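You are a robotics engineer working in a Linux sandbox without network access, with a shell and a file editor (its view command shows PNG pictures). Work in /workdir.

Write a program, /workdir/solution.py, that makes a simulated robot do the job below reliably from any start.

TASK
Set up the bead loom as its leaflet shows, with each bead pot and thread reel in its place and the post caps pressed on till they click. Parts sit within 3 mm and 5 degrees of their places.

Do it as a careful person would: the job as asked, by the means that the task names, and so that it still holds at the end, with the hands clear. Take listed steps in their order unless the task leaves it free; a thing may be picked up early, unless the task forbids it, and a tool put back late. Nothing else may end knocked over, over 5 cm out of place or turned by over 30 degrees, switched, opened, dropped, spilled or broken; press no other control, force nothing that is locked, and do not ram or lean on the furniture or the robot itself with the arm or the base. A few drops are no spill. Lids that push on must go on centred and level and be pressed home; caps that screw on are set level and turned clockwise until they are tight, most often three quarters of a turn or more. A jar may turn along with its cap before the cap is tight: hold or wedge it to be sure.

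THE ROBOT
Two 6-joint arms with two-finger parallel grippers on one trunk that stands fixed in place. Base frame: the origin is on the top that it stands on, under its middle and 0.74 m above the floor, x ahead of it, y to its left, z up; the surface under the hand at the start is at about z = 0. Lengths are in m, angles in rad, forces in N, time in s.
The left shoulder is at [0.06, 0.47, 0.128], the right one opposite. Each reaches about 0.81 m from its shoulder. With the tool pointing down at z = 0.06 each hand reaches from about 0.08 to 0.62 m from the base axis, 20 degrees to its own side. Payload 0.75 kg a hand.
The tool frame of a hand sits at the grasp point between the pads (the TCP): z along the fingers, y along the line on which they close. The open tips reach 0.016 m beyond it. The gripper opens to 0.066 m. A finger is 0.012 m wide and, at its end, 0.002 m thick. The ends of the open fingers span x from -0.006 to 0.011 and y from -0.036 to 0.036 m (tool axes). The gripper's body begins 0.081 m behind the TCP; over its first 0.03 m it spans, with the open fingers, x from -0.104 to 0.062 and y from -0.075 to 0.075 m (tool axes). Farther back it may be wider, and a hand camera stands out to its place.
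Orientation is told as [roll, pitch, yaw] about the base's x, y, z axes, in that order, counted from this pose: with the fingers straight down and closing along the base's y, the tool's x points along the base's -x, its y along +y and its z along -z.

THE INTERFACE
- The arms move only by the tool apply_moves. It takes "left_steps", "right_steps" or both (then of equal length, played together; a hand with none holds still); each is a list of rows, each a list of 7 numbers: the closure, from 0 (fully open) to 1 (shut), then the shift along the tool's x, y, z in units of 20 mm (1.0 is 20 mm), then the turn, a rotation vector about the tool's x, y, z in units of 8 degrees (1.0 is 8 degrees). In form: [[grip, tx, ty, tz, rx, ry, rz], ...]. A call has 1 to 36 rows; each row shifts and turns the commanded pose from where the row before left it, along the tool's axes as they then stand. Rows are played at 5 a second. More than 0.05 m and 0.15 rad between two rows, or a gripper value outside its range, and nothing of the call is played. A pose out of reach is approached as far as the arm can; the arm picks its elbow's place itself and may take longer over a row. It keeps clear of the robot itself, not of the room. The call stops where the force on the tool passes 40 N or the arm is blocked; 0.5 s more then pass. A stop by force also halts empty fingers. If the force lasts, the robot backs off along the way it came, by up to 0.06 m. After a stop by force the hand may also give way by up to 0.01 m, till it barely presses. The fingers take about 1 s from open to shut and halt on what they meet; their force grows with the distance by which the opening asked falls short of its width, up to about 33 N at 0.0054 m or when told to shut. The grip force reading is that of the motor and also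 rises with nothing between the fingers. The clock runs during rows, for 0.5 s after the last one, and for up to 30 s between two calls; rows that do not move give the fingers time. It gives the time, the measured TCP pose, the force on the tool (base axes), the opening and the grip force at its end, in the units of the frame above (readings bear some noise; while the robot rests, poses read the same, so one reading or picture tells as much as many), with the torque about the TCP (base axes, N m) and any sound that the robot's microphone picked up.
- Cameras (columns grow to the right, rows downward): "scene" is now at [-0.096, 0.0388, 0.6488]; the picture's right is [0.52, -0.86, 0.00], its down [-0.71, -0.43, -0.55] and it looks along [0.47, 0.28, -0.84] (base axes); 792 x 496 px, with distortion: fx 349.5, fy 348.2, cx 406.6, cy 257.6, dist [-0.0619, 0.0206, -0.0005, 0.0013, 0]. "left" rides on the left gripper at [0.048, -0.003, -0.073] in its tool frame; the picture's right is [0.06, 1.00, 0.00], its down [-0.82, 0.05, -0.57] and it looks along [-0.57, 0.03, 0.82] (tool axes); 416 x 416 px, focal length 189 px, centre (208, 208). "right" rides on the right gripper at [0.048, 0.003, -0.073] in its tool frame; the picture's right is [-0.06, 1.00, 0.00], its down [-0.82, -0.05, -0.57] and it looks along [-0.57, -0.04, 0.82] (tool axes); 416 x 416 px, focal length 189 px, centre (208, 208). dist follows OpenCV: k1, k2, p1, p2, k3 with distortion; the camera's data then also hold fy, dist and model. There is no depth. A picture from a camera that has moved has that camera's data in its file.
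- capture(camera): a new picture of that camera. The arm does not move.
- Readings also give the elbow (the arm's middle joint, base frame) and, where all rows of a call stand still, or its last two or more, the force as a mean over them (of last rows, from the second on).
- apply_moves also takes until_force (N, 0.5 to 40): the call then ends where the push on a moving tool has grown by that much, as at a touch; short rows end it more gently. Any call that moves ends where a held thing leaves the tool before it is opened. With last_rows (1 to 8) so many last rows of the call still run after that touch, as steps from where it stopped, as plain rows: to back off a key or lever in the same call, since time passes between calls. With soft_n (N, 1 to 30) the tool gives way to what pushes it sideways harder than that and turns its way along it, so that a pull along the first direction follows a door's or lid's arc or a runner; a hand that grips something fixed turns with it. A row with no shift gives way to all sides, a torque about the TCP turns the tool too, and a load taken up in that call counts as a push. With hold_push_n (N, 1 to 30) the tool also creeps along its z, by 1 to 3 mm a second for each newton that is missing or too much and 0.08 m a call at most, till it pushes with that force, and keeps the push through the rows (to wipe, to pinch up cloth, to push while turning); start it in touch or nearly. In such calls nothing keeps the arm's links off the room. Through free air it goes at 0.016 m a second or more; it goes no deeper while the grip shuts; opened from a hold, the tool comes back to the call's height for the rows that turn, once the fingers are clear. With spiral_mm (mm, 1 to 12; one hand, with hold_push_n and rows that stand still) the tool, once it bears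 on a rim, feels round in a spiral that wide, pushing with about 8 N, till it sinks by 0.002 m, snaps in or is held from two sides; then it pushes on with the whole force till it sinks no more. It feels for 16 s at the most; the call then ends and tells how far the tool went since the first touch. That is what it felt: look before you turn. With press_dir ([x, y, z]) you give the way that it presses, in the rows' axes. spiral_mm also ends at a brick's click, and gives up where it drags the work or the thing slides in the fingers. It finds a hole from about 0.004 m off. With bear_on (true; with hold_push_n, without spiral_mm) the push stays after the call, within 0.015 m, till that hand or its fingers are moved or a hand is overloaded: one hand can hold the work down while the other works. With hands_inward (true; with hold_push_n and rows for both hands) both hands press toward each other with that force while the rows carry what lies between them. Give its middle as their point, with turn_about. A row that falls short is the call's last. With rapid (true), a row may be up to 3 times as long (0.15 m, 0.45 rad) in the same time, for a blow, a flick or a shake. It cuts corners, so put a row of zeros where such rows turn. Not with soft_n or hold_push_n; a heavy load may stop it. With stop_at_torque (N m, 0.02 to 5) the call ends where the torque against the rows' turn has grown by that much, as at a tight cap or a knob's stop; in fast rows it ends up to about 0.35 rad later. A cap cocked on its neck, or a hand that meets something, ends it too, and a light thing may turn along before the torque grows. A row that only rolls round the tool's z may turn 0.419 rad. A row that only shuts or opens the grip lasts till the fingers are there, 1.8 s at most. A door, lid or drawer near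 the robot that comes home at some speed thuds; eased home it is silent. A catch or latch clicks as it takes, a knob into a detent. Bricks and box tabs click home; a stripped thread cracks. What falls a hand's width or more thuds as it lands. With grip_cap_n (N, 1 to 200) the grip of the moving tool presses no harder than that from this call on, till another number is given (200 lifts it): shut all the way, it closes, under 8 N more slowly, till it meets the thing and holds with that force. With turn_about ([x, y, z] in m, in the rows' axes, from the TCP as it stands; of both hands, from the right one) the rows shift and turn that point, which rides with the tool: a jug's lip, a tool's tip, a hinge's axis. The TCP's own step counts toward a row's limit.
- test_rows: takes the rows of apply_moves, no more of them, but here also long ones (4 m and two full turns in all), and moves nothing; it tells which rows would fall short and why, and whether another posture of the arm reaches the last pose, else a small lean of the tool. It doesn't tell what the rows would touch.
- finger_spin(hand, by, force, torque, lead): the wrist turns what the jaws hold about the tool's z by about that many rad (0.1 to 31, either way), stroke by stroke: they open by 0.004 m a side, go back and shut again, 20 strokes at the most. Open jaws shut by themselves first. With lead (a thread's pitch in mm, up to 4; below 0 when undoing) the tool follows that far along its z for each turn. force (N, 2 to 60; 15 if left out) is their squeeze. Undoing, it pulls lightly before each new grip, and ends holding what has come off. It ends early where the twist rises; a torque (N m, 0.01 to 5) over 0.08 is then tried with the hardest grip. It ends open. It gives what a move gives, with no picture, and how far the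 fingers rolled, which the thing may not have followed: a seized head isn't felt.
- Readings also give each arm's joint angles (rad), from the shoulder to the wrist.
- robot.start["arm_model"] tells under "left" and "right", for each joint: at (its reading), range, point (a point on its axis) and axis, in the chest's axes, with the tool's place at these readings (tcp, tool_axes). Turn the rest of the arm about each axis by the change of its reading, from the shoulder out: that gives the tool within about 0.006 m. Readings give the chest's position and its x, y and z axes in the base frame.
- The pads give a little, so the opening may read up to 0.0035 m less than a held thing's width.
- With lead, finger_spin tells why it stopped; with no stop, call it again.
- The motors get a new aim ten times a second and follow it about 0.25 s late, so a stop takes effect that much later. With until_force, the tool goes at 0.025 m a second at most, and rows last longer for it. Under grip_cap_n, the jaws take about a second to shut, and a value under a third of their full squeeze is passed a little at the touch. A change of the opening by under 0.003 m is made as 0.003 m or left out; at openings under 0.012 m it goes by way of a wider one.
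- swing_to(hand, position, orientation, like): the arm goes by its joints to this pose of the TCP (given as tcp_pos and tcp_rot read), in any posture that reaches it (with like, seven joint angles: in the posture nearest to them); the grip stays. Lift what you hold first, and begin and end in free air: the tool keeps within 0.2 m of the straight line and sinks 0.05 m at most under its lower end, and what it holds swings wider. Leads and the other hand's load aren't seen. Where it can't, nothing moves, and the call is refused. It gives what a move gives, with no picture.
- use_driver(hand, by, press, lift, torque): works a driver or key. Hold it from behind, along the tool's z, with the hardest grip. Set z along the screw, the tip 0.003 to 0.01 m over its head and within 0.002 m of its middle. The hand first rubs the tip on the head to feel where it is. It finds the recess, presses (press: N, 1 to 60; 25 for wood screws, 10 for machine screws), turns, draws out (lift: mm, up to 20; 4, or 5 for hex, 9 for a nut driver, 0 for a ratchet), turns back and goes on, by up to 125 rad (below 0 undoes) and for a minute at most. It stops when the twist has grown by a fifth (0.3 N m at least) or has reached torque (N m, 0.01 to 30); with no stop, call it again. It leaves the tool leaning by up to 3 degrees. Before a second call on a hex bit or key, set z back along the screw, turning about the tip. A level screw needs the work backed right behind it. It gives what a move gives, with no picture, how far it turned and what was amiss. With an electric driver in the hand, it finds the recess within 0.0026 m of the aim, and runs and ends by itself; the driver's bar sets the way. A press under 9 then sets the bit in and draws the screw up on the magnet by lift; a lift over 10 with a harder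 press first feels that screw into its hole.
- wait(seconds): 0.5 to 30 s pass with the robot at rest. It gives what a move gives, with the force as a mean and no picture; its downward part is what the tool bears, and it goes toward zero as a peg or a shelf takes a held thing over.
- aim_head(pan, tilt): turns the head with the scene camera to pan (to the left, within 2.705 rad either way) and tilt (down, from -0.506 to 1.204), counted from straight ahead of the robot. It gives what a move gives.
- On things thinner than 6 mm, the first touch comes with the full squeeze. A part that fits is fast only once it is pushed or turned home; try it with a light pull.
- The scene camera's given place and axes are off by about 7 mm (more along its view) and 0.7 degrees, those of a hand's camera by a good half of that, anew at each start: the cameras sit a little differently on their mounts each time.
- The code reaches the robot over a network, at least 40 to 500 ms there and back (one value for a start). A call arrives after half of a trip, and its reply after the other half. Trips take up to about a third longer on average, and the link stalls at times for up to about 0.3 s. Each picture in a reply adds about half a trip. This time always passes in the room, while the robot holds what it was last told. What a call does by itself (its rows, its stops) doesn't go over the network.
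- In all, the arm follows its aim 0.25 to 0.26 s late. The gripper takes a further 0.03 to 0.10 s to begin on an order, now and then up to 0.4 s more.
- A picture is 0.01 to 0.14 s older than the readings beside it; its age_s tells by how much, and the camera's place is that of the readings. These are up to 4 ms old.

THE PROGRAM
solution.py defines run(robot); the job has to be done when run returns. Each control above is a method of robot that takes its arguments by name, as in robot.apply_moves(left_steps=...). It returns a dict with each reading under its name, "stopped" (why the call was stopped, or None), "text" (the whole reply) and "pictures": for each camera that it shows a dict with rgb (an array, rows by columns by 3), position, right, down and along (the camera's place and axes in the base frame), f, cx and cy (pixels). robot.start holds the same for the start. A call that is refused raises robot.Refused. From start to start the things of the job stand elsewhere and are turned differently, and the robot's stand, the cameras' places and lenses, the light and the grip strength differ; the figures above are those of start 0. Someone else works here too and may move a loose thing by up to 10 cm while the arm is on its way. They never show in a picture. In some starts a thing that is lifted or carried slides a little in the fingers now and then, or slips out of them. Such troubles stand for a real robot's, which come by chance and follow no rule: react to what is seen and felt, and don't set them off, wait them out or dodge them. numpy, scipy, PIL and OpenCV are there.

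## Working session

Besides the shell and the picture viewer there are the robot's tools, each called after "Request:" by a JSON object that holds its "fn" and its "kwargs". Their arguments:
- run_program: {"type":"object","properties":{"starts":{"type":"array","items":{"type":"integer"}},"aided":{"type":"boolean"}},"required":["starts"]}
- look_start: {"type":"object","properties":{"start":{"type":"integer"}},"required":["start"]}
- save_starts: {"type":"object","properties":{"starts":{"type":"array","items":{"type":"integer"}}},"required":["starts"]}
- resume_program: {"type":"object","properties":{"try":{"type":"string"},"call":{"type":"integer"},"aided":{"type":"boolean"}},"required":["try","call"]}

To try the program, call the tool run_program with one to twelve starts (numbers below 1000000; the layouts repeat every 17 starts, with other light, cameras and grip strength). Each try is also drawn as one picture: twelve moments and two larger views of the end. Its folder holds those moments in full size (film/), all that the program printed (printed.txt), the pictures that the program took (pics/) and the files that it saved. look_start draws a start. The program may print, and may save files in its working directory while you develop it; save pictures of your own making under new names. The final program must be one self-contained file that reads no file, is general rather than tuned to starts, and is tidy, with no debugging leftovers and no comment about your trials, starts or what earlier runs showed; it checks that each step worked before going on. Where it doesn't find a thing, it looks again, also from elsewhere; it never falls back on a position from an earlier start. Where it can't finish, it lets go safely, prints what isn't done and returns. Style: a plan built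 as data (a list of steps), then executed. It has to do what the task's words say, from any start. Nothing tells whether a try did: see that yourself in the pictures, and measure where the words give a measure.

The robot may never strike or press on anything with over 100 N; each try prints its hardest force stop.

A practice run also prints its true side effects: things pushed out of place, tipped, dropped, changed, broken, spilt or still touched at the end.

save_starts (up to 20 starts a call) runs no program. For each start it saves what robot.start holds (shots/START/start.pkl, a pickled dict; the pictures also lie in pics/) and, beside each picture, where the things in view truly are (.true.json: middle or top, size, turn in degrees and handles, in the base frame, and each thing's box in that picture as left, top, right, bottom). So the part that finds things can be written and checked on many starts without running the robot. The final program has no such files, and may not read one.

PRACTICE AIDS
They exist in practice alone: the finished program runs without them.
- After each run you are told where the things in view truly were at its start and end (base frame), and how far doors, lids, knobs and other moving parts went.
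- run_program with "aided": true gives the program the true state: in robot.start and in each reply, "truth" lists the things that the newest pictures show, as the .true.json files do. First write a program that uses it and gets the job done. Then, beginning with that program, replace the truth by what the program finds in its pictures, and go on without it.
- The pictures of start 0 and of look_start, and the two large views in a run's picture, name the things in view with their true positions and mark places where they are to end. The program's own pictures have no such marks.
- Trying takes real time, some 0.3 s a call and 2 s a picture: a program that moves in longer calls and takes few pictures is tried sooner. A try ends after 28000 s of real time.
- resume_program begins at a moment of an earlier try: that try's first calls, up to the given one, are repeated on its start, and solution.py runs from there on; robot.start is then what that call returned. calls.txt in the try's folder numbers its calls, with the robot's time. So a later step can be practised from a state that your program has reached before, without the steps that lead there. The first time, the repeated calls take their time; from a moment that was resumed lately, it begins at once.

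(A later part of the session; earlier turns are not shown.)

View /workdir/tmp/a.png

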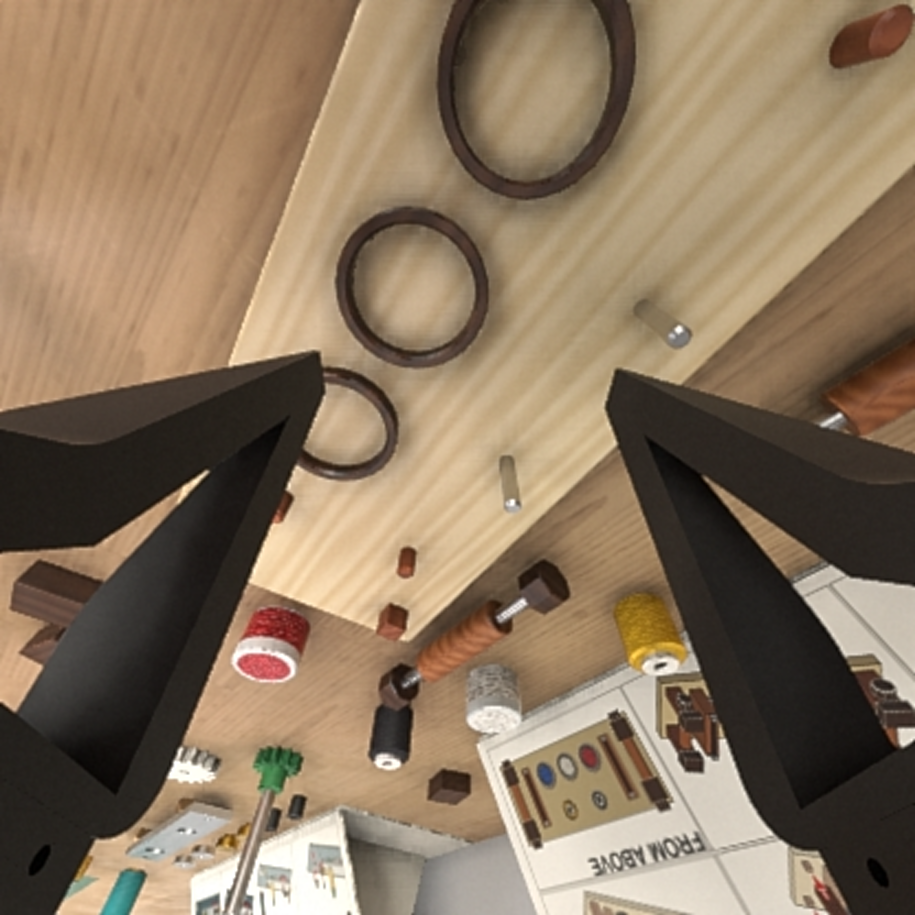

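```bash
mkdir -p /workdir/dev; cd /workdir; cat > dev/basic.py <<'EOF'
import time, pickle
import numpy as np
from scipy.spatial.transform import Rotation as Rot
R0=np.diag([-1.,1,-1])
def rz(a): return Rot.from_euler('z',a).as_matrix()
def pose(r,h):
    return np.array(r[h+'_tcp_pos']), Rot.from_euler('xyz',r[h+'_tcp_rot']).as_matrix()@R0
def rpy(R): return Rot.from_matrix(R@R0.T).as_euler('xyz')
def rows_to(p0,Ra,p1,Rb,g,step=0.03,n=None):
    rv=Rot.from_matrix(Ra.T@Rb).as_rotvec()
    n=n or int(max(1,np.ceil(np.linalg.norm(p1-p0)/step),np.ceil(np.linalg.norm(rv)/0.13)))
    rows=[];R=Ra
    for i in range(n):
        d=R.T@(p1-p0)/n
        rows.append([g,*(d/0.02),*(rv/n/np.radians(8))]); R=R@Rot.from_rotvec(rv/n).as_matrix()
    return [[float(x) for x in r] for r in rows]
class Arm:
    def __init__(s,robot,h,log):
        s.robot=robot;s.h=h;s.log=log;s.r=robot.start;s.p,s.R=pose(s.r,h);s.g=0
    def rec(s,tag,r,**k):
        s.r=r; d={a:b for a,b in r.items() if a not in('text',)}; d.update(tag=tag,hand=s.h,cmd_p=s.p.copy(),cmd_R=s.R.copy(),**k); s.log.append(d); return r
    def swing(s,p,R):
        r=s.robot.swing_to(hand=s.h,position=[float(x) for x in p],orientation=[float(x) for x in rpy(R)]); s.p=np.array(p,float);s.R=R; return s.rec('swing',r)
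    def go(s,p,R=None,step=0.03,still=0,tag='go',**k):
        R=s.R if R is None else R; p=np.array(p,float)
        rows=rows_to(s.p,s.R,p,R,s.g,step)+[[s.g,0,0,0,0,0,0]]*still
        s.p=p;s.R=R
        while rows:
            r=s.robot.apply_moves(**{s.h+'_steps':rows[:36]},**k); rows=rows[36:]
        if r['stopped']: print('stopped',r['stopped'])
        return s.rec(tag,r)
    def grip(s,g,**k):
        s.g=g; return s.rec('grip',s.robot.apply_moves(**{s.h+'_steps':[[g,0,0,0,0,0,0]]*2},**k))
    def wait(s,t=0.5): return s.rec('wait',s.robot.wait(seconds=t))
    def shot(s,cam=None,tag='shot'):
        c=s.robot.capture(camera=cam or s.h); d={a:b for a,b in s.r.items() if a not in('text',)}; d.update(tag=tag,hand=s.h,cam=cam or s.h,pictures=c['pictures'],truth=c.get('truth'),cmd_p=s.p.copy(),cmd_R=s.R.copy()); s.log.append(d); return c
EOF
cat > solution.py <<'EOF'
import sys; sys.path.insert(0,'/workdir/dev')
from basic import *
def run(robot):
    t0=time.time(); print(t0)
    log=[robot.start]; rng=np.random.default_rng(1)
    b=[t for t in robot.start['truth'] if t['name']=='loom base'][0]
    c=np.array(b['centre']);c[2]=0; B=rz(np.radians(b['yaw']))
    L=Arm(robot,'left',log);Rr=Arm(robot,'right',log)
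    Rr.swing([0.25,-0.45,0.25],R0)
    try:
      for A,y0,park in((L,-0.7,[0.25,0.45,0.25]),(Rr,0.9,[0.25,-0.45,0.25])):
        A.swing(c+[0,0,0.22],rz(y0)@R0); A.wait(); A.shot()
        for k in range(16):
            p=c+B@np.array([rng.uniform(-0.14,0.14),rng.uniform(-0.05,0.05),0])+[0,0,rng.uniform(0.085,0.16)]
            if A is Rr: p[1]=min(p[1],0.12)
            Rt=Rot.from_rotvec([*rng.normal(0,0.06,2),0]).as_matrix()@rz(y0+rng.uniform(-1.5,1.5))@R0
            A.go(p,Rt); A.wait(); A.shot()
        if A is L:
            for y in (0.17,0.08,0.0):
                A.go([0.40,y+0.03,0.14],Rot.from_euler('y',-0.5).as_matrix()@R0); A.wait(); A.shot(tag='leaf')
        A.go(park,R0)
    finally:
        pickle.dump(log,open('log.pkl','wb')); print(time.time())
EOF
```

```text
(no output)
```

Request:
{"fn": "run_program", "kwargs": {"starts": [2,5,11], "aided": true}}

```text
start 2: the program crashed; ended at 91 s after 63 calls; force stops 0; side effects: none; picture: runs/004_start2/film.png
truly, at the start (base frame, m): loom base middle [0.264, 0.112, 0.024], turned -83.0 degrees; slotted post middle [0.276, 0.323, 0.032], turned -76.0 degrees; slotted post middle [0.13, 0.213, 0.032], turned -144.0 degrees; slotted post middle [0.439, 0.26, 0.032], turned -41.0 degrees; slotted post middle [0.092, 0.037, 0.032], turned -18.0 degrees; warp roller middle [0.391, 0.21, 0.012], turned -3.0 degrees; warp comb middle [0.439, 0.332, 0.03], turned -100.0 degrees; warp roller middle [0.382, -0.033, 0.012], turned 2.0 degrees; warp comb middle [0.042, 0.311, 0.03], turned -174.0 degrees; red bead pot middle [0.297, -0.107, 0.014], turned 33.0 degrees; white bead pot middle [0.439, -0.067, 0.014], turned 97.0 degrees; blue bead pot middle [0.109, -0.184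, 0.014], turned -4.0 degrees; black thread reel middle [0.412, -0.147, 0.019], turned 46.0 degrees; yellow thread reel middle [0.443, 0.05, 0.019], turned 78.0 degrees; post cap middle [0.187, -0.155, 0.008], turned -175.0 degrees; post cap middle [0.203, -0.208, 0.008], turned 68.0 degrees
truly, at the end (base frame, m): loom base middle [0.264, 0.112, 0.024], turned -83.0 degrees; slotted post middle [0.276, 0.323, 0.032], turned -76.0 degrees; slotted post middle [0.13, 0.213, 0.032], turned -144.0 degrees; slotted post middle [0.439, 0.26, 0.032], turned -41.0 degrees; slotted post middle [0.092, 0.037, 0.032], turned -18.0 degrees; warp roller middle [0.391, 0.21, 0.012], turned -3.0 degrees; warp comb middle [0.439, 0.332, 0.03], turned -100.0 degrees; warp roller middle [0.382, -0.033, 0.012], turned 2.0 degrees; warp comb middle [0.042, 0.311, 0.03], turned -174.0 degrees; red bead pot middle [0.297, -0.107, 0.014], turned 33.0 degrees; white bead pot middle [0.439, -0.067, 0.014], turned 97.0 degrees; blue bead pot middle [0.109, -0.184, 0.014], turned -4.0 degrees; black thread reel middle [0.412, -0.147, 0.019], turned 46.0 degrees; yellow thread reel middle [0.443, 0.05, 0.019], turned 78.0 degrees; post cap middle [0.187, -0.155, 0.008], turned -175.0 degrees; post cap middle [0.203, -0.208, 0.008], turned 68.0 degrees
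1798277226.639179
1798277347.963534
Traceback (most recent call last):
  File "solution.py", line 12, in run
    A.swing(c+[0,0,0.22],rz(y0)@R0); A.wait(); A.shot()
    ~~~~~~~^^^^^^^^^^^^^^^^^^^^^^^^
  File "/workdir/dev/basic.py", line 23, in swing
    r=s.robot.swing_to(hand=s.h,position=[float(x) for x in p],orientation=[float(x) for x in rpy(R)]); s.p=np.array(p,float);s.R=R; return s.rec('swing',r)
Refused: it found no way there; nothing moved

start 5: the program crashed; ended at 75 s after 63 calls; force stops 0; side effects: none; picture: runs/004_start5/film.png
truly, at the start (base frame, m): loom base middle [0.27, 0.081, 0.024], turned -83.0 degrees; slotted post middle [0.377, 0.348, 0.032], turned -47.0 degrees; slotted post middle [0.455, 0.211, 0.032], turned -105.0 degrees; slotted post middle [0.45, 0.35, 0.032], turned 2.0 degrees; slotted post middle [0.311, 0.348, 0.032], turned 122.0 degrees; warp roller middle [0.385, 0.175, 0.012], turned 0.0 degrees; warp comb middle [0.186, 0.414, 0.03], turned 163.0 degrees; warp roller middle [0.385, -0.015, 0.012], turned 0.0 degrees; warp comb middle [0.071, 0.211, 0.03], turned 105.0 degrees; red bead pot middle [0.053, -0.081, 0.014], turned 150.0 degrees; white bead pot middle [0.366, -0.154, 0.014], turned -68.0 degrees; blue bead pot middle [0.436, 0.008, 0.014], turned -103.0 degrees; black thread reel middle [0.449, 0.127, 0.019], turned -74.0 degrees; yellow thread reel middle [0.345, 0.433, 0.019], turned -115.0 degrees; post cap middle [0.188, -0.186, 0.008], turned -24.0 degrees; post cap middle [0.401, -0.231, 0.008], turned 42.0 degrees
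truly, at the end (base frame, m): loom base middle [0.27, 0.081, 0.024], turned -83.0 degrees; slotted post middle [0.377, 0.348, 0.032], turned -47.0 degrees; slotted post middle [0.455, 0.211, 0.032], turned -105.0 degrees; slotted post middle [0.45, 0.35, 0.032], turned 2.0 degrees; slotted post middle [0.311, 0.348, 0.032], turned 122.0 degrees; warp roller middle [0.385, 0.175, 0.012], turned 0.0 degrees; warp comb middle [0.186, 0.414, 0.03], turned 163.0 degrees; warp roller middle [0.385, -0.015, 0.012], turned 0.0 degrees; warp comb middle [0.071, 0.211, 0.03], turned 105.0 degrees; red bead pot middle [0.053, -0.081, 0.014], turned 150.0 degrees; white bead pot middle [0.366, -0.154, 0.014], turned -68.0 degrees; blue bead pot middle [0.436, 0.008, 0.014], turned -103.0 degrees; black thread reel middle [0.449, 0.127, 0.019], turned -74.0 degrees; yellow thread reel middle [0.345, 0.433, 0.019], turned -115.0 degrees; post cap middle [0.188, -0.186, 0.008], turned -24.0 degrees; post cap middle [0.401, -0.231, 0.008], turned 42.0 degrees
1798277222.2967591
1798277322.4762614
Traceback (most recent call last):
  File "solution.py", line 12, in run
    A.swing(c+[0,0,0.22],rz(y0)@R0); A.wait(); A.shot()
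    ~~~~~~~^^^^^^^^^^^^^^^^^^^^^^^^
  File "/workdir/dev/basic.py", line 23, in swing
    r=s.robot.swing_to(hand=s.h,position=[float(x) for x in p],orientation=[float(x) for x in rpy(R)]); s.p=np.array(p,float);s.R=R; return s.rec('swing',r)
Refused: it found no way there; nothing moved

start 11: the program crashed; ended at 75 s after 63 calls; force stops 0; side effects: none; picture: runs/004_start11/film.png
truly, at the start (base frame, m): loom base middle [0.278, 0.084, 0.024], turned -86.0 degrees; slotted post middle [0.249, 0.463, 0.032], turned 111.0 degrees; slotted post middle [0.38, 0.335, 0.032], turned 120.0 degrees; slotted post middle [0.457, 0.305, 0.032], turned 52.0 degrees; slotted post middle [0.282, 0.391, 0.032], turned -152.0 degrees; warp roller middle [0.387, 0.221, 0.012], turned 0.0 degrees; warp comb middle [0.058, 0.28, 0.03], turned -130.0 degrees; warp roller middle [0.385, -0.015, 0.012], turned 0.0 degrees; warp comb middle [0.407, 0.394, 0.03], turned 83.0 degrees; red bead pot middle [0.16, -0.019, 0.014], turned -73.0 degrees; white bead pot middle [0.46, -0.102, 0.014], turned -30.0 degrees; blue bead pot middle [0.155, -0.215, 0.014], turned 73.0 degrees; black thread reel middle [0.451, 0.075, 0.019], turned 0.0 degrees; yellow thread reel middle [0.397, 0.109, 0.019], turned 168.0 degrees; post cap middle [0.343, -0.175, 0.008], turned 145.0 degrees; post cap middle [0.11, -0.124, 0.008], turned 11.0 degrees
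truly, at the end (base frame, m): loom base middle [0.278, 0.084, 0.024], turned -86.0 degrees; slotted post middle [0.249, 0.463, 0.032], turned 111.0 degrees; slotted post middle [0.38, 0.335, 0.032], turned 120.0 degrees; slotted post middle [0.457, 0.305, 0.032], turned 52.0 degrees; slotted post middle [0.282, 0.391, 0.032], turned -152.0 degrees; warp roller middle [0.387, 0.221, 0.012], turned 0.0 degrees; warp comb middle [0.058, 0.28, 0.03], turned -130.0 degrees; warp roller middle [0.385, -0.015, 0.012], turned 0.0 degrees; warp comb middle [0.407, 0.394, 0.03], turned 83.0 degrees; red bead pot middle [0.16, -0.019, 0.014], turned -73.0 degrees; white bead pot middle [0.46, -0.102, 0.014], turned -30.0 degrees; blue bead pot middle [0.155, -0.215, 0.014], turned 73.0 degrees; black thread reel middle [0.451, 0.075, 0.019], turned 0.0 degrees; yellow thread reel middle [0.397, 0.109, 0.019], turned 168.0 degrees; post cap middle [0.343, -0.175, 0.008], turned 145.0 degrees; post cap middle [0.11, -0.124, 0.008], turned 11.0 degrees
1798277224.1317558
1798277325.1775112
Traceback (most recent call last):
  File "solution.py", line 12, in run
    A.swing(c+[0,0,0.22],rz(y0)@R0); A.wait(); A.shot()
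    ~~~~~~~^^^^^^^^^^^^^^^^^^^^^^^^
  File "/workdir/dev/basic.py", line 23, in swing
    r=s.robot.swing_to(hand=s.h,position=[float(x) for x in p],orientation=[float(x) for x in rpy(R)]); s.p=np.array(p,float);s.R=R; return s.rec('swing',r)
Refused: it found no way there; nothing moved
```

```bash
cd /workdir; ls runs; tail -n 3 runs/*/printed.txt | cut -c1-200
```

```text
002_start2
003_start2
004_start11
004_start2
004_start5
==> runs/003_start2/printed.txt <==
chest axes: [[1.0, 0.0, 0.0], [0.0, 1.0, 0.0], [0.0, 0.0, 1.0]]
head pan, tilt: [0.199, 0.698]
mm 0.055066823959350586

==> runs/004_start11/printed.txt <==
Refused: it found no way there; nothing moved

==> runs/004_start2/printed.txt <==
Refused: it found no way there; nothing moved

==> runs/004_start5/printed.txt <==
Refused: it found no way there; nothing moved
```

```bash
cd /workdir; python3 -c "
import cv2,pickle,numpy as np
L=pickle.load(open('runs/004_start2/log.pkl','rb'))
ims=[r['pictures']['left']['rgb'][::-1,::-1,::-1] for r in L[1:] if r.get('tag')=='leaf']
cv2.imwrite('tmp/a.png',np.hstack([cv2.resize(i[:300],None,fx=2.0,fy=2.0,interpolation=cv2.INTER_CUBIC) for i in (ims[0],ims[2])]))
ims=[r['pictures']['left']['rgb'][:,:,::-1] for r in L[1:] if r.get('tag')=='shot']
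cv2.imwrite('tmp/b.png',np.vstack([np.hstack(ims[i*4:i*4+4]) for i in range(3)]))
"
```

```text
(no output)
```

View /workdir/tmp/a.png

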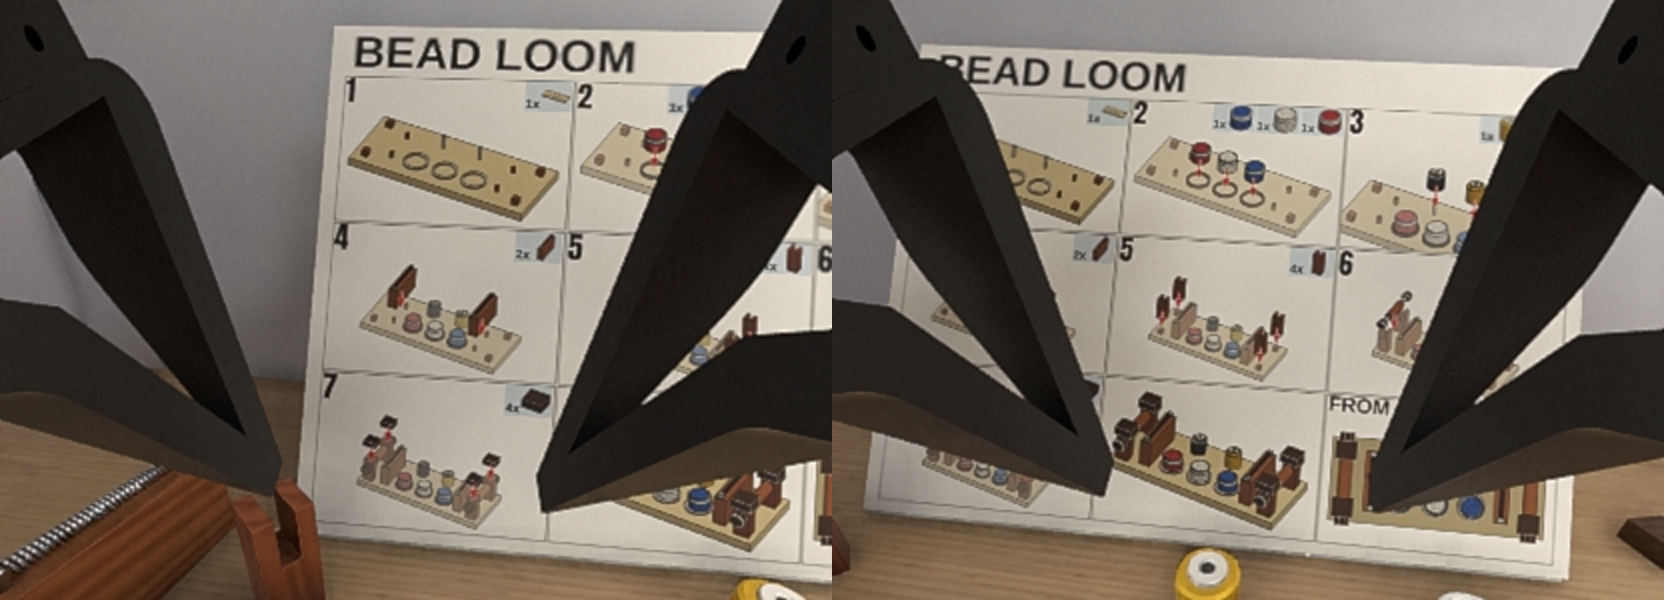

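View /workdir/tmp/b.png

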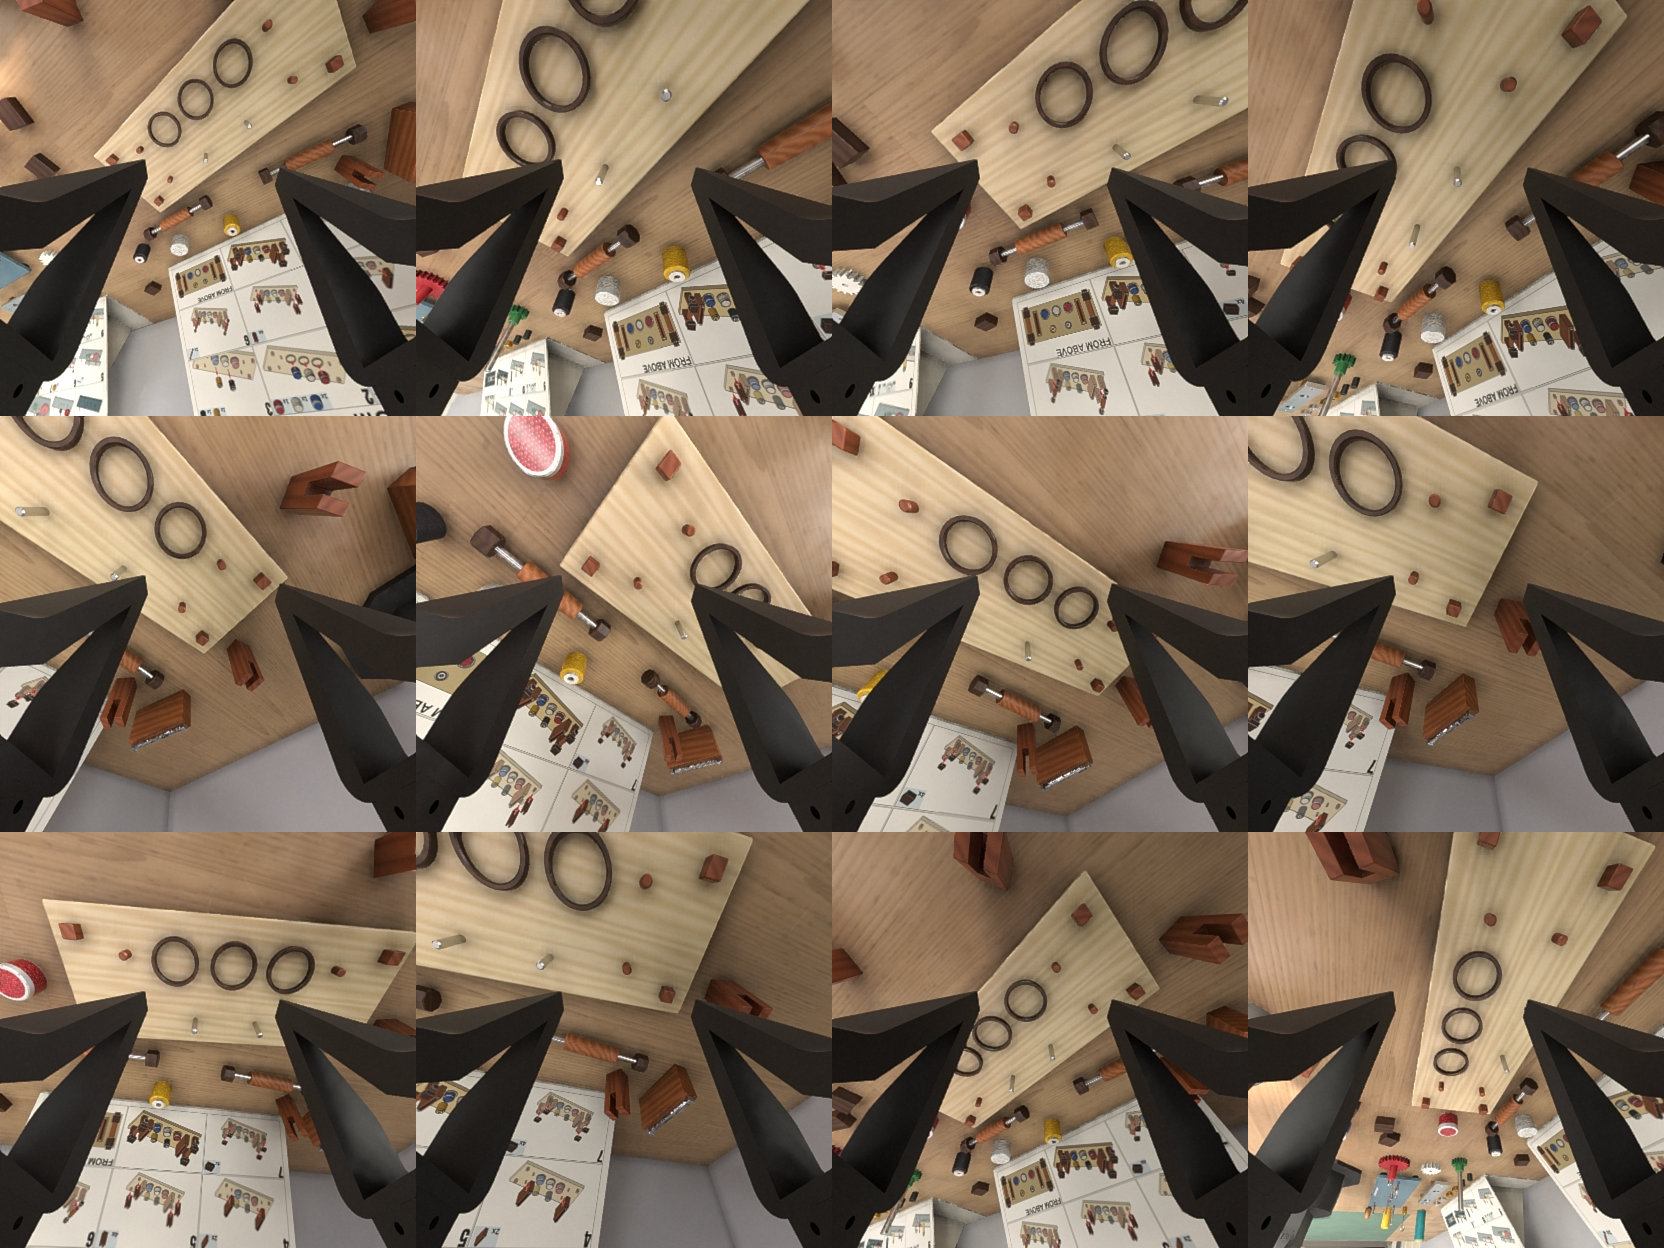

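```bash
cd /workdir; cat > dev/kin.py <<'EOF'
import numpy as np
from scipy.spatial.transform import Rotation as Rot
J=[0,1,3,4,5,6]
class Kin:
    def __init__(s,start,h):
        m=start['arm_model'][h]
        s.q0=np.array(m['at'])[J]; s.pt=np.array(m['point'])[J]+[0,0,0.128]; s.ax=np.array(m['axis'])[J]; s.ax/=np.linalg.norm(s.ax,axis=1)[:,None]
        s.tcp=np.array(m['tcp'])+[0,0,0.128]; s.R=Rot.from_matrix(np.array(m['tool_axes']).T).as_matrix(); s.rng=np.array(m['range'])[J]
    def fk(s,q,jac=False):
        R=np.eye(3);t=np.zeros(3);P=[];A=[]
        for i in range(6):
            P.append(R@s.pt[i]+t);A.append(R@s.ax[i])
            Ri=Rot.from_rotvec(s.ax[i]*(q[i]-s.q0[i])).as_matrix()
            t=R@(s.pt[i]-Ri@s.pt[i])+t; R=R@Ri
        p=R@s.tcp+t
        if jac: return p,R@s.R,np.vstack([np.cross(A,p-np.array(P)).T,np.array(A).T]),np.array(P)
        return p,R@s.R
    def ik(s,p,R,q):
        q=np.array(q,float)
        for i in range(30):
            a,B,Jm,_=s.fk(q,True); e=np.r_[p-a,Rot.from_matrix(R@B.T).as_rotvec()]
            if np.abs(e).max()<1e-7: break
            q+=np.linalg.solve(Jm.T@Jm+1e-8*np.eye(6),Jm.T@e)
        return q
EOF
python3 -c "
import sys; sys.path.insert(0,'dev')
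from basic import *; from kin import *
np.set_printoptions(precision=1,suppress=True,linewidth=200)
for st in (2,5):
  L=pickle.load(open(f'runs/004_start{st}/log.pkl','rb'))
  K=Kin(L[0],'left'); qp=None
  for r in L[1:]:
    if r['hand']!='left' or r['tag'] not in('go','wait','swing'): continue
    q=np.array(r['left_joint angles'])[J]; p,R=pose(r,'left')
    qm=K.ik(p,R,q); qc=K.ik(r['cmd_p'],r['cmd_R'],q)
    if r['tag']=='wait': print('w',(qm-qc)*1000,'move',(qc-qp)*1000 if qp is not None else '','dp',(p-r['cmd_p'])*1000,'q',(q-qm)*1000, 'creep',(p-pl)*1000); qp=qc
    pl=p
"
python3 -c "
import cv2,pickle,numpy as np
out=[]
for i in range(17):
    c=pickle.load(open(f'shots/{i}/start.pkl','rb'))['pictures']['scene']
    Rm=np.array([c['right'],c['down'],c['along']])
    y,z=np.meshgrid(np.linspace(0.22,-0.16,300),np.linspace(0.10,-0.02,95))
    P=np.stack([0.53+0.3*z,y,z],-1).reshape(-1,3)
    uv,_=cv2.projectPoints((P-c['position'])@Rm.T,np.zeros(3),np.zeros(3),np.array([[c['f'],0,c['cx']],[0,c['fy'],c['cy']],[0,0,1]]),c['dist'])
    uv=uv.reshape(95,300,2).astype(np.float32)
    out.append(cv2.remap(c['rgb'][:,:,::-1],uv[...,0],uv[...,1],cv2.INTER_CUBIC))
out+=[out[0]*0]*3
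cv2.imwrite('tmp/a.png',np.vstack([np.hstack(out[i*4:i*4+4]) for i in range(5)]))
"
```

```text
w [-0.6  2.1 -0.3 -2.3  3.3  8.4] move  dp [ 0.4  0.7 -0.8] q [-0.2  0.1  0.2  0.   0.3  0.7] creep [-0.3 -0.4 -1. ]
w [ 1.9 -4.7  9.5 -3.5 -3.8  2.5] move [-134.4  122.5  248.6   97.1 -398.7 -398.8] dp [-1.3  1.5 -0.7] q [-0.2 -0.6  1.9  0.1  1.1  0.4] creep [ 0.1  0.2 -1.7]
w [-4.4  6.8 10.5  3.2 -1.9 -7.4] move [ 225.2  216.3 -452.8 -102.7  280.7  604.6] dp [ 0.5  2.6 -6.4] q [ 0.9 -1.4  1.6  0.1 -0.5 -0.3] creep [ 0.2 -1.2  0.8]
w [ 1.3 37.2  2.2  2.8 -4.5  6.9] move [-198.8 -354.6  608.4  -14.9 -239.9 -597.5] dp [ -1.3   0.1 -14.8] q [-0.1 -0.2  1.4  0.5 -1.  -2.2] creep [ 0.1  1.6 -0.8]
w [-4.7 28.6 -1.3  1.1 -1.  -8.4] move [  31.9 -209.5  150.    97.6   58.7 1735.7] dp [ 1.6 -0.  -9. ] q [ 0.  -0.1  0.   0.5  1.8 -1.5] creep [-0.3  0.3 -0.1]
w [1.5 7.6 6.6 3.  3.3 3.5] move [  121.3   738.1 -1057.7   -53.5   272.1   111.1] dp [-2.2  1.2 -6.1] q [ 0.5  1.7 -1.2  1.2  1.3  1.4] creep [ 0.5 -1.   0.1]
w [ 3.6 40.6  1.2 -2.7 -3.9  9.1] move [ -11.9 -483.9  765.9   99.3 -226.2 -200.1] dp [ -0.7  -0.6 -16.8] q [-0.7 -1.3  1.3 -0.4  0.7 -2. ] creep [-0.7  1.3 -0.4]
w [-0.1 27.6  3.   4.9 -2.3  2.9] move [-208.7 -327.3  449.  -123.7 -148.5 -372.3] dp [-1.2  0.1 -9.1] q [ 0.7 -0.   0.5 -1.2  0.6  1.4] creep [ 0.2  1.2 -0.1]
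w [  3.7   3.5  25.1  -1.2 -17.9  10.6] move [ 246.9  371.5 -573.3    9.3  187.1  -53.8] dp [-2.5  2.1 -8.9] q [-0.9  0.5  0.6 -0.5  0.   0.5] creep [ 0.3 -1.3 -0.3]
w [10.1 25.5 10.1  5.  -3.3  6.9] move [-242.  -278.6  409.1  -60.9 -143.6  -75.6] dp [ -4.8  -1.  -11.5] q [-0.4  0.2  0.5  0.2 -2.  -0.1] creep [ 0.2  0.9 -0.1]
w [ -5.9  28.2   5.7   2.8 -10.6  -0.1] move [ 204.1  -47.2    9.7   25.2  101.9 -797.2] dp [  1.6  -0.2 -10.6] q [-0.4  0.5  0.3  0.2 -0.6 -0.9] creep [-0.3  0.2  0. ]
w [-2.6 27.3  2.2  1.2  3.5  3.7] move [  50.7   -4.9   62.2  -11.9 -186.5 -511.8] dp [ 0.   1.5 -9.8] q [-0.4 -0.6 -0.4  0.8  0.9 -0.9] creep [-0.2 -0.1  0. ]
w [-1.   2.9 13.7 -0.3 -1.3 -8.8] move [-253.2   32.   -77.7  118.6   61.   307.9] dp [-2.   3.1 -5.1] q [ 0.1 -1.2  0.8  0.6 -1.4  0.6] creep [ 0.7 -0.1  0.6]
w [-5.4  0.9 22.3 -2.9 -5.9 -6.2] move [ 249.4  656.6 -911.9  -36.5  356.9 1584.7] dp [ 1.5  4.6 -7. ] q [-0.8 -0.7  2.1  1.7 -0.7 -0.8] creep [ 0.2 -1.1  0.2]
w [ 3.5 22.9 13.9 -1.6 -5.3  3.7] move [  -75.9    -0.6   -17.    -56.2    28.  -2197.4] dp [ -2.2   0.9 -15.7] q [ 0.1  0.8 -0.5  0.7 -0.3 -1.3] creep [0.1 0.1 0.1]
w [-3.8 31.7 15.5 -0.3 -0.5 -7.2] move [ 146.9 -172.9  247.5   26.9 -156.6  460.6] dp [  0.6   3.7 -20. ] q [ 0.5 -0.1 -1.5 -1.6  1.6  1.1] creep [-0.5  0.1  0.2]
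w [ 4.4 37.1  8.4 -0.5 -4.5 -1. ] move [ -34.5  -85.9  244.1  -26.1 -133.6  283.5] dp [ -2.6   1.4 -19.1] q [ 0.9  0.4  0.5 -1.3  0.1 -0.6] creep [-0.1  0.9 -0.2]
w [ 0.  34.3 -0.6  8.8  6.3 -9. ] move [-334.5 -269.9  382.1 -453.5 -397.2  832.7] dp [ -1.4   0.2 -15.3] q [-1.2 -0.9  1.3  1.  -2.4 -1.3] creep [0.3 0.7 0.3]
w [-1.8  4.6 17.4  7.7 -3.8 -3. ] move [ 139.2  221.2 -311.    -8.   139.9   93. ] dp [-2.7  3.1 -8.6] q [ 1.3 -0.4  0.3  0.2 -0.1  0.7] creep [ 0.5 -0.8  0.4]
w [-1.7  3.1 21.7  3.5 -5.7 -3. ] move [  89.4  239.4 -383.7   11.9  168.2   14.5] dp [-1.7  3.4 -9.2] q [-1.2 -0.3  1.6 -0.5 -0.5  0.2] creep [ 0.3 -1.4  0. ]
w [-2.2  2.2 15.9 -0.2  0.3  2.7] move  dp [-0.4  2.9 -5.7] q [-0.5  0.8 -0.7 -0.1  1.3 -0.6] creep [ 0.  -0.9 -0.2]
w [ 1.6  3.6 -0.3 -1.5  7.6  4.4] move [-126.6  102.6  265.4   94.4 -398.5 -385.8] dp [-1.3  1.  -1.6] q [ 0.4 -0.1  0.2  0.7 -0.5 -0.5] creep [ 0.1  0.2 -1. ]
w [  0.4   0.5  25.9  -0.8 -10.5  -0.2] move [ 208.4  259.2 -541.2  -99.8  329.4  582. ] dp [-1.4  3.  -7.9] q [-0.9  0.9 -1.8  0.8  1.2 -2. ] creep [-0.3 -0.8  0. ]
w [ 6.1 40.3 -4.8 -3.   7.3 13.2] move [-180.9 -399.1  711.   -13.9 -297.4 -580.2] dp [ -2.2  -0.1 -15.1] q [ 0.3 -1.9  0.9 -1.1 -0.3 -1.2] creep [-0.1  1.1 -0.5]
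w [-4.8 29.9  1.7  2.3  1.5 -7.2] move [  34.3 -206.   165.    96.9   36.9 1740.5] dp [  0.8   1.1 -11.1] q [ 0.9  0.4  0.4 -0.3  1.6 -1.3] creep [-0.3  0.2  0. ]
w [-2.1  8.5 12.1  4.3 -3.2 -1.5] move [  102.5   870.  -1363.9   -54.1   448.7    95.7] dp [-0.2  1.2 -8.4] q [ 0.7  3.9 -6.  -0.3  4.7  0.3] creep [ 0.  -1.1 -0.1]
w [ 1.2 43.6 -6.7 -1.9  6.3  7. ] move [  -6.6 -609.4 1039.5   98.8 -376.7 -194. ] dp [ -0.   -0.4 -17. ] q [-0.   0.2 -0.7 -0.9  1.8 -1.1] creep [-0.5  1.1 -0.7]
w [ 7.3 29.9  1.8 -1.2 -0.5  9.6] move [-183.2 -337.7  493.2 -122.7 -179.4 -352.3] dp [ -2.2  -0.6 -10.3] q [-0.9  0.6 -1.4  1.2  1.1 -0.5] creep [-0.5  1.7 -0.8]
w [-4.9  6.1 13.2  4.  -7.5 -3.7] move [ 218.   388.3 -630.5    8.6  227.3  -82. ] dp [ 0.6  2.1 -6.7] q [ 1.2  1.1 -0.3 -0.5  0.7  0.8] creep [ 0.  -1.2  0.8]
w [ 0.2 35.4  1.   4.  -0.2 -2.5] move [-218.1 -295.6  458.3  -61.1 -173.5  -53.1] dp [ -0.8  -0.3 -13.3] q [-0.9  0.4 -1.5 -0.5  0.9 -0.2] creep [ 0.3  1.1 -0.1]
w [-1.7 29.1  8.2 -2.3 -9.7  5.1] move [ 188.3  -39.2    4.4   26.9   97.8 -812.8] dp [  1.    0.4 -12.4] q [-0.2 -0.1  0.  -0.  -0.4 -1.1] creep [-0.3  0.1  0.5]
w [-1.9 28.6  4.7  0.  -1.  -2. ] move [  46.6   -4.7   62.1  -14.9 -186.5 -515.2] dp [  0.1   1.4 -11.8] q [-1.7  0.1  0.3  2.5 -0.6 -0.8] creep [-0.3  0.   0. ]
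w [-0.6  0.5 15.5  1.8 -4.1 -6.4] move [-233.2   24.2  -70.9  116.8   58.   330.3] dp [-2.2  2.8 -4.8] q [ 0.2  1.   1.4  0.9 -1.5 -0.7] creep [ 0.4 -0.2  0.5]
w [-1.3  6.5 16.7  1.5 -5.4 -5.1] move [  221.8   734.1 -1102.7   -32.3   472.6  1560.5] dp [-0.4  1.8 -8.4] q [ 1.1  2.  -4.1 -0.5  2.2  1.5] creep [-0.7 -1.  -0.2]
w [ 1.9 30.9 12.4  0.6 -5.1 -0.5] move [  -71.8    -1.6   -15.2   -56.3    28.2 -2200.7] dp [ -1.6   0.5 -20.3] q [ 1.7  0.1 -0.6 -0.3  1.7  0.6] creep [ 0.8  0.5 -1.1]
w [ 0.4 44.3  1.2  0.2  4.  -3. ] move [ 139.6 -210.8  333.    25.7 -204.5  456.1] dp [ -0.5   0.6 -23.3] q [-0.4  0.5  0.7 -1.6 -2.   1. ] creep [-1.   0.2  0.6]
w [ 3.9 41.2  5.7  1.2 -1.2 -5.9] move [ -31.6 -106.7  285.3  -25.6 -153.8  284.5] dp [ -2.8   1.3 -21.5] q [-0.3  0.3 -2.2  1.   2.   0.3] creep [-0.1  0.4 -0.1]
w [ 5.7 31.6  3.5  0.2  4.5  0.2] move [-348.  -375.9  550.9 -453.7 -460.1  820. ] dp [ -2.5  -0.5 -14.9] q [ 0.  -0.2  0.2 -0.3  0.5 -0.8] creep [0.4 0.8 0.1]
w [-0.6  5.6 13.6 -0.2 -4.4 -3.4] move [ 139.2  221.2 -311.    -8.   139.9   92.9] dp [-1.4  2.3 -7.2] q [ 0.1  0.6 -0.9 -0.9  0.4  0.9] creep [ 0.  -0.6  0.2]
w [ 1.7  6.1 17.1 -4.3 -4.5  0.4] move [  89.4  239.4 -383.7   11.9  168.2   14.5] dp [-1.6  2.1 -8.7] q [-0.7 -0.3  0.3  0.3 -1.7 -0.4] creep [ 0.3 -0.9  0.2]
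```

View /workdir/tmp/a.png

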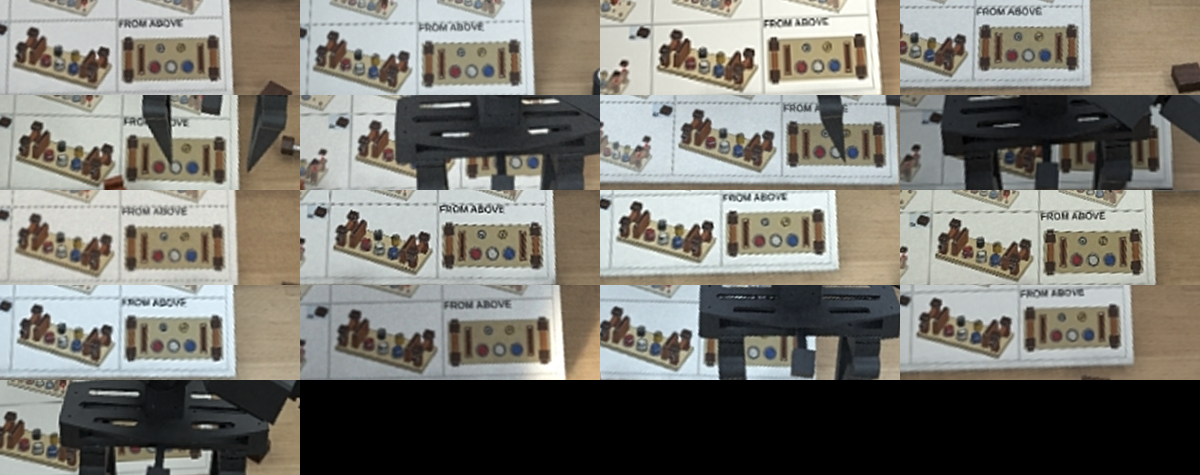

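```bash
cd /workdir
python3 -c "
import json
for i in range(17):
    T=json.load(open(f'shots/{i}/pics/000_scene.true.json'))['things']
    print(i,[t['centre'][:2] for t in T if t['name']=='post cap'])
"
cat > solution.py <<'EOF'
import sys; sys.path.insert(0,'/workdir/dev')
from basic import *
from kin import *
def settle(A,p,R,n=2):
    A.go(p,R)
    for i in range(n):
        m,_=pose(A.r,A.h); A.go(A.p+(np.array(p)-m),still=2)
def run(robot):
    log=[robot.start]; T=robot.start['truth']
    L=Arm(robot,'left',log);Rr=Arm(robot,'right',log)
    sh=np.array([0.06,0.47])
    try:
        Rv=Rot.from_euler('x',1.45).as_matrix()@rz(np.pi/2)@R0
        Rr.swing([0.3,-0.3,0.25],rz(0.5)@R0); Rr.go([0.3,-0.12,0.25],Rv)
        L.swing([0.3,0.3,0.2],R0)
        for name,zg,ax in(('slotted post',0.045,0),('warp comb',0.04,90),('thread reel',0.026,None),('bead pot',0.02,None),('post cap',0.018,90),('warp roller',0.018,90)):
            c=[t for t in T if name in t['name']]
            t=min(c,key=lambda t:abs(np.linalg.norm(np.array(t['centre'][:2])-sh)-0.35)+(t['centre'][0]>0.42))
            c=np.array(t['centre']);c[2]=0; rad=np.arctan2(*(c[:2]-sh)[::-1])
            if np.linalg.norm(c[:2]-sh)>0.55: continue
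            yaw=rad if ax is None else np.radians(t['yaw']+ax)
            yaw=rad+(yaw-rad+np.pi/2)%np.pi-np.pi/2
            R=rz(yaw)@R0
            L.g=0; L.go(c+[0,0,0.15],R); L.shot(tag='part '+name)
            L.go(c+[0,0,0.10],rz(0.8)@R,still=2); L.shot(tag='part '+name)
            L.go(c+[0,0,0.10],rz(-0.8)@R,still=2); L.shot(tag='part '+name)
            settle(L,c+[0,0,0.09],R,1); L.shot(tag='part '+name)
            settle(L,c+[0,0,zg+0.005],R,1); L.shot(tag='pre '+name); down=L.p.copy()
            L.grip(1); L.shot(tag='grip '+name); print(name,L.r['left_width'],L.r['left_grip_force'])
            L.go(c+[0,0,0.2],R,still=2); L.shot(tag='held '+name)
            L.go([0.3,0.15,0.25],rz(-np.pi/2)@R0)
            Rs=Rot.from_euler('x',-1.45).as_matrix()@rz(-np.pi/2)@R0
            L.go([0.3,0.0 if zg>0.03 else -0.03,0.28],Rs,still=2); L.shot('right',tag='under '+name)
            L.go(L.p+[0.0,0,-0.025],rz(0.4)@Rs,still=2); L.shot('right',tag='under '+name)
            L.go([0.3,0.15,0.25],rz(-np.pi/2)@R0); L.go(c+[0,0,0.2],R); L.go(down+[0,0,0.03]); L.go(down,step=0.005); L.grip(0); L.go(c+[0,0,0.2])
    finally:
        pickle.dump(log,open('log.pkl','wb'))
EOF
```

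```text
0 [[0.312, 0.016], [0.196, -0.027]]
1 [[0.405, -0.053], [0.418, -0.11]]
2 [[0.187, -0.155], [0.203, -0.208]]
3 [[0.44, 0.06], [0.13, -0.055]]
4 [[0.436, -0.132], [0.107, -0.248]]
5 [[0.188, -0.186], [0.401, -0.231]]
6 [[0.428, 0.059], [0.46, -0.177]]
7 [[0.466, -0.121], [0.462, -0.052]]
8 [[0.478, -0.139], [0.154, -0.095]]
9 [[0.159, 0.179], [0.049, -0.092]]
10 [[0.455, 0.056], [0.219, -0.204]]
11 [[0.343, -0.175], [0.11, -0.124]]
12 [[0.138, -0.094], [0.148, 0.116]]
13 [[0.205, -0.108], [0.416, -0.154]]
14 [[0.133, 0.067], [0.234, -0.112]]
15 [[0.462, -0.033], [0.239, -0.213]]
16 [[0.545, -0.108], [0.083, -0.103]]
```

Request:
{"fn": "run_program", "kwargs": {"starts": [9,14], "aided": true}}

```text
start 9: the program ran to its end; ended at 226 s after 138 calls; force stops 3, the hardest at 52 N; side effects: none; picture: runs/005_start9/film.png
truly, at the start (base frame, m): loom base middle [0.286, 0.142, 0.024], turned -92.0 degrees; slotted post middle [0.073, 0.16, 0.032], turned -41.0 degrees; slotted post middle [0.136, 0.061, 0.032], turned -28.0 degrees; slotted post middle [0.324, 0.417, 0.032], turned -147.0 degrees; slotted post middle [0.186, 0.434, 0.032], turned 89.0 degrees; warp roller middle [0.394, 0.229, 0.012], turned 5.0 degrees; warp comb middle [0.431, 0.37, 0.03], turned -152.0 degrees; warp roller middle [0.392, 0.025, 0.012], turned 3.0 degrees; warp comb middle [0.382, 0.508, 0.03], turned -148.0 degrees; red bead pot middle [0.34, -0.1, 0.014], turned -58.0 degrees; white bead pot middle [0.371, -0.176, 0.014], turned 100.0 degrees; blue bead pot middle [0.459, -0.1, 0.014], turned -5.0 degrees; black thread reel middle [0.451, 0.016, 0.019], turned -62.0 degrees; yellow thread reel middle [0.456, 0.152, 0.019], turned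 -20.0 degrees; post cap middle [0.159, 0.179, 0.008], turned 63.0 degrees; post cap middle [0.049, -0.092, 0.008], turned 168.0 degrees
truly, at the end (base frame, m): loom base middle [0.286, 0.142, 0.024], turned -92.0 degrees; slotted post middle [0.073, 0.16, 0.032], turned -41.0 degrees; slotted post middle [0.136, 0.061, 0.032], turned -28.0 degrees; slotted post middle [0.324, 0.417, 0.032], turned -147.0 degrees; slotted post middle [0.186, 0.434, 0.032], turned 89.0 degrees; warp roller middle [0.394, 0.229, 0.012], turned 5.0 degrees; warp comb middle [0.431, 0.37, 0.03], turned -152.0 degrees; warp roller middle [0.392, 0.025, 0.012], turned 3.0 degrees; warp comb middle [0.384, 0.488, 0.03], turned -146.0 degrees; red bead pot middle [0.34, -0.1, 0.014], turned -58.0 degrees; white bead pot middle [0.371, -0.176, 0.014], turned 100.0 degrees; blue bead pot middle [0.459, -0.1, 0.014], turned -5.0 degrees; black thread reel middle [0.451, 0.016, 0.019], turned -62.0 degrees; yellow thread reel middle [0.456, 0.152, 0.019], turned -20.0 degrees; post cap middle [0.145, 0.163, 0.008], turned 41.0 degrees; post cap middle [0.049, -0.092, 0.008], turned 168.0 degrees
slotted post 0.0 24.8
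stopped stopped in row 15 (left hand): the force on the tool passed its limit at 40 N (the readings are from after the stop); the commanded pose is now the measured one
stopped stopped in row 6 (left hand): the force on the tool passed its limit at 46 N (the readings are from after the stop); the commanded pose is now the measured one
warp comb 0.0 23.1
thread reel 0.0 25.3
post cap 0.0 26.0
warp roller 0.0 22.8

start 14: the program ran to its end; ended at 266 s after 165 calls; force stops 5, the hardest at 62 N; side effects: none; picture: runs/005_start14/film.png
truly, at the start (base frame, m): loom base middle [0.29, 0.151, 0.024], turned -90.0 degrees; slotted post middle [0.178, 0.137, 0.032], turned 65.0 degrees; slotted post middle [0.329, 0.413, 0.032], turned 152.0 degrees; slotted post middle [0.148, 0.343, 0.032], turned -154.0 degrees; slotted post middle [0.442, 0.197, 0.032], turned -174.0 degrees; warp roller middle [0.389, 0.239, 0.012], turned -2.0 degrees; warp comb middle [0.042, 0.236, 0.03], turned 66.0 degrees; warp roller middle [0.401, -0.02, 0.012], turned -176.0 degrees; warp comb middle [0.397, 0.491, 0.03], turned 135.0 degrees; red bead pot middle [0.066, 0.093, 0.014], turned 115.0 degrees; white bead pot middle [0.409, -0.141, 0.014], turned -156.0 degrees; blue bead pot middle [0.323, -0.178, 0.014], turned 22.0 degrees; black thread reel middle [0.456, -0.031, 0.019], turned -170.0 degrees; yellow thread reel middle [0.44, 0.267, 0.019], turned 66.0 degrees; post cap middle [0.133, 0.067, 0.008], turned -94.0 degrees; post cap middle [0.234, -0.112, 0.008], turned -55.0 degrees
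truly, at the end (base frame, m): loom base middle [0.29, 0.151, 0.024], turned -90.0 degrees; slotted post middle [0.173, 0.138, 0.032], turned 65.0 degrees; slotted post middle [0.329, 0.413, 0.032], turned 152.0 degrees; slotted post middle [0.148, 0.343, 0.032], turned -154.0 degrees; slotted post middle [0.43, 0.189, 0.032], turned -167.0 degrees; warp roller middle [0.389, 0.239, 0.012], turned -2.0 degrees; warp comb middle [0.042, 0.236, 0.03], turned 66.0 degrees; warp roller middle [0.397, -0.02, 0.012], turned -179.0 degrees; warp comb middle [0.398, 0.49, 0.03], turned 135.0 degrees; red bead pot middle [0.066, 0.093, 0.014], turned 115.0 degrees; white bead pot middle [0.409, -0.141, 0.014], turned -156.0 degrees; blue bead pot middle [0.323, -0.178, 0.014], turned 22.0 degrees; black thread reel middle [0.48, -0.044, 0.015], turned -160.0 degrees; yellow thread reel middle [0.425, -0.066, 0.014], turned -59.0 degrees; post cap middle [0.133, 0.067, 0.008], turned -94.0 degrees; post cap middle [0.234, -0.112, 0.008], turned -55.0 degrees
slotted post 0.0213 32.8
warp comb 0.0213 32.8
thread reel 0.0276 33.3
stopped stopped in row 8 (left hand): the force on the tool passed its limit at 40 N (the readings are from after the stop) (hand on the other arm); the commanded pose is now the measured one
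bead pot 0.0 26.1
stopped stopped in row 3 (left hand): the force on the tool passed its limit at 41 N (the readings are from after the stop); the commanded pose is now the measured one
stopped stopped in row 15 (left hand): the force on the tool passed its limit at 62 N (the readings are from after the stop); the commanded pose is now the measured one
stopped stopped in row 13 (left hand): the force on the tool passed its limit at 40 N (the readings are from after the stop); the commanded pose is now the measured one
post cap 0.0 25.7
stopped stopped in row 20 (left hand): the force on the tool passed its limit at 40 N (the readings are from after the stop); the commanded pose is now the measured one
warp roller 0.0 26.0
```

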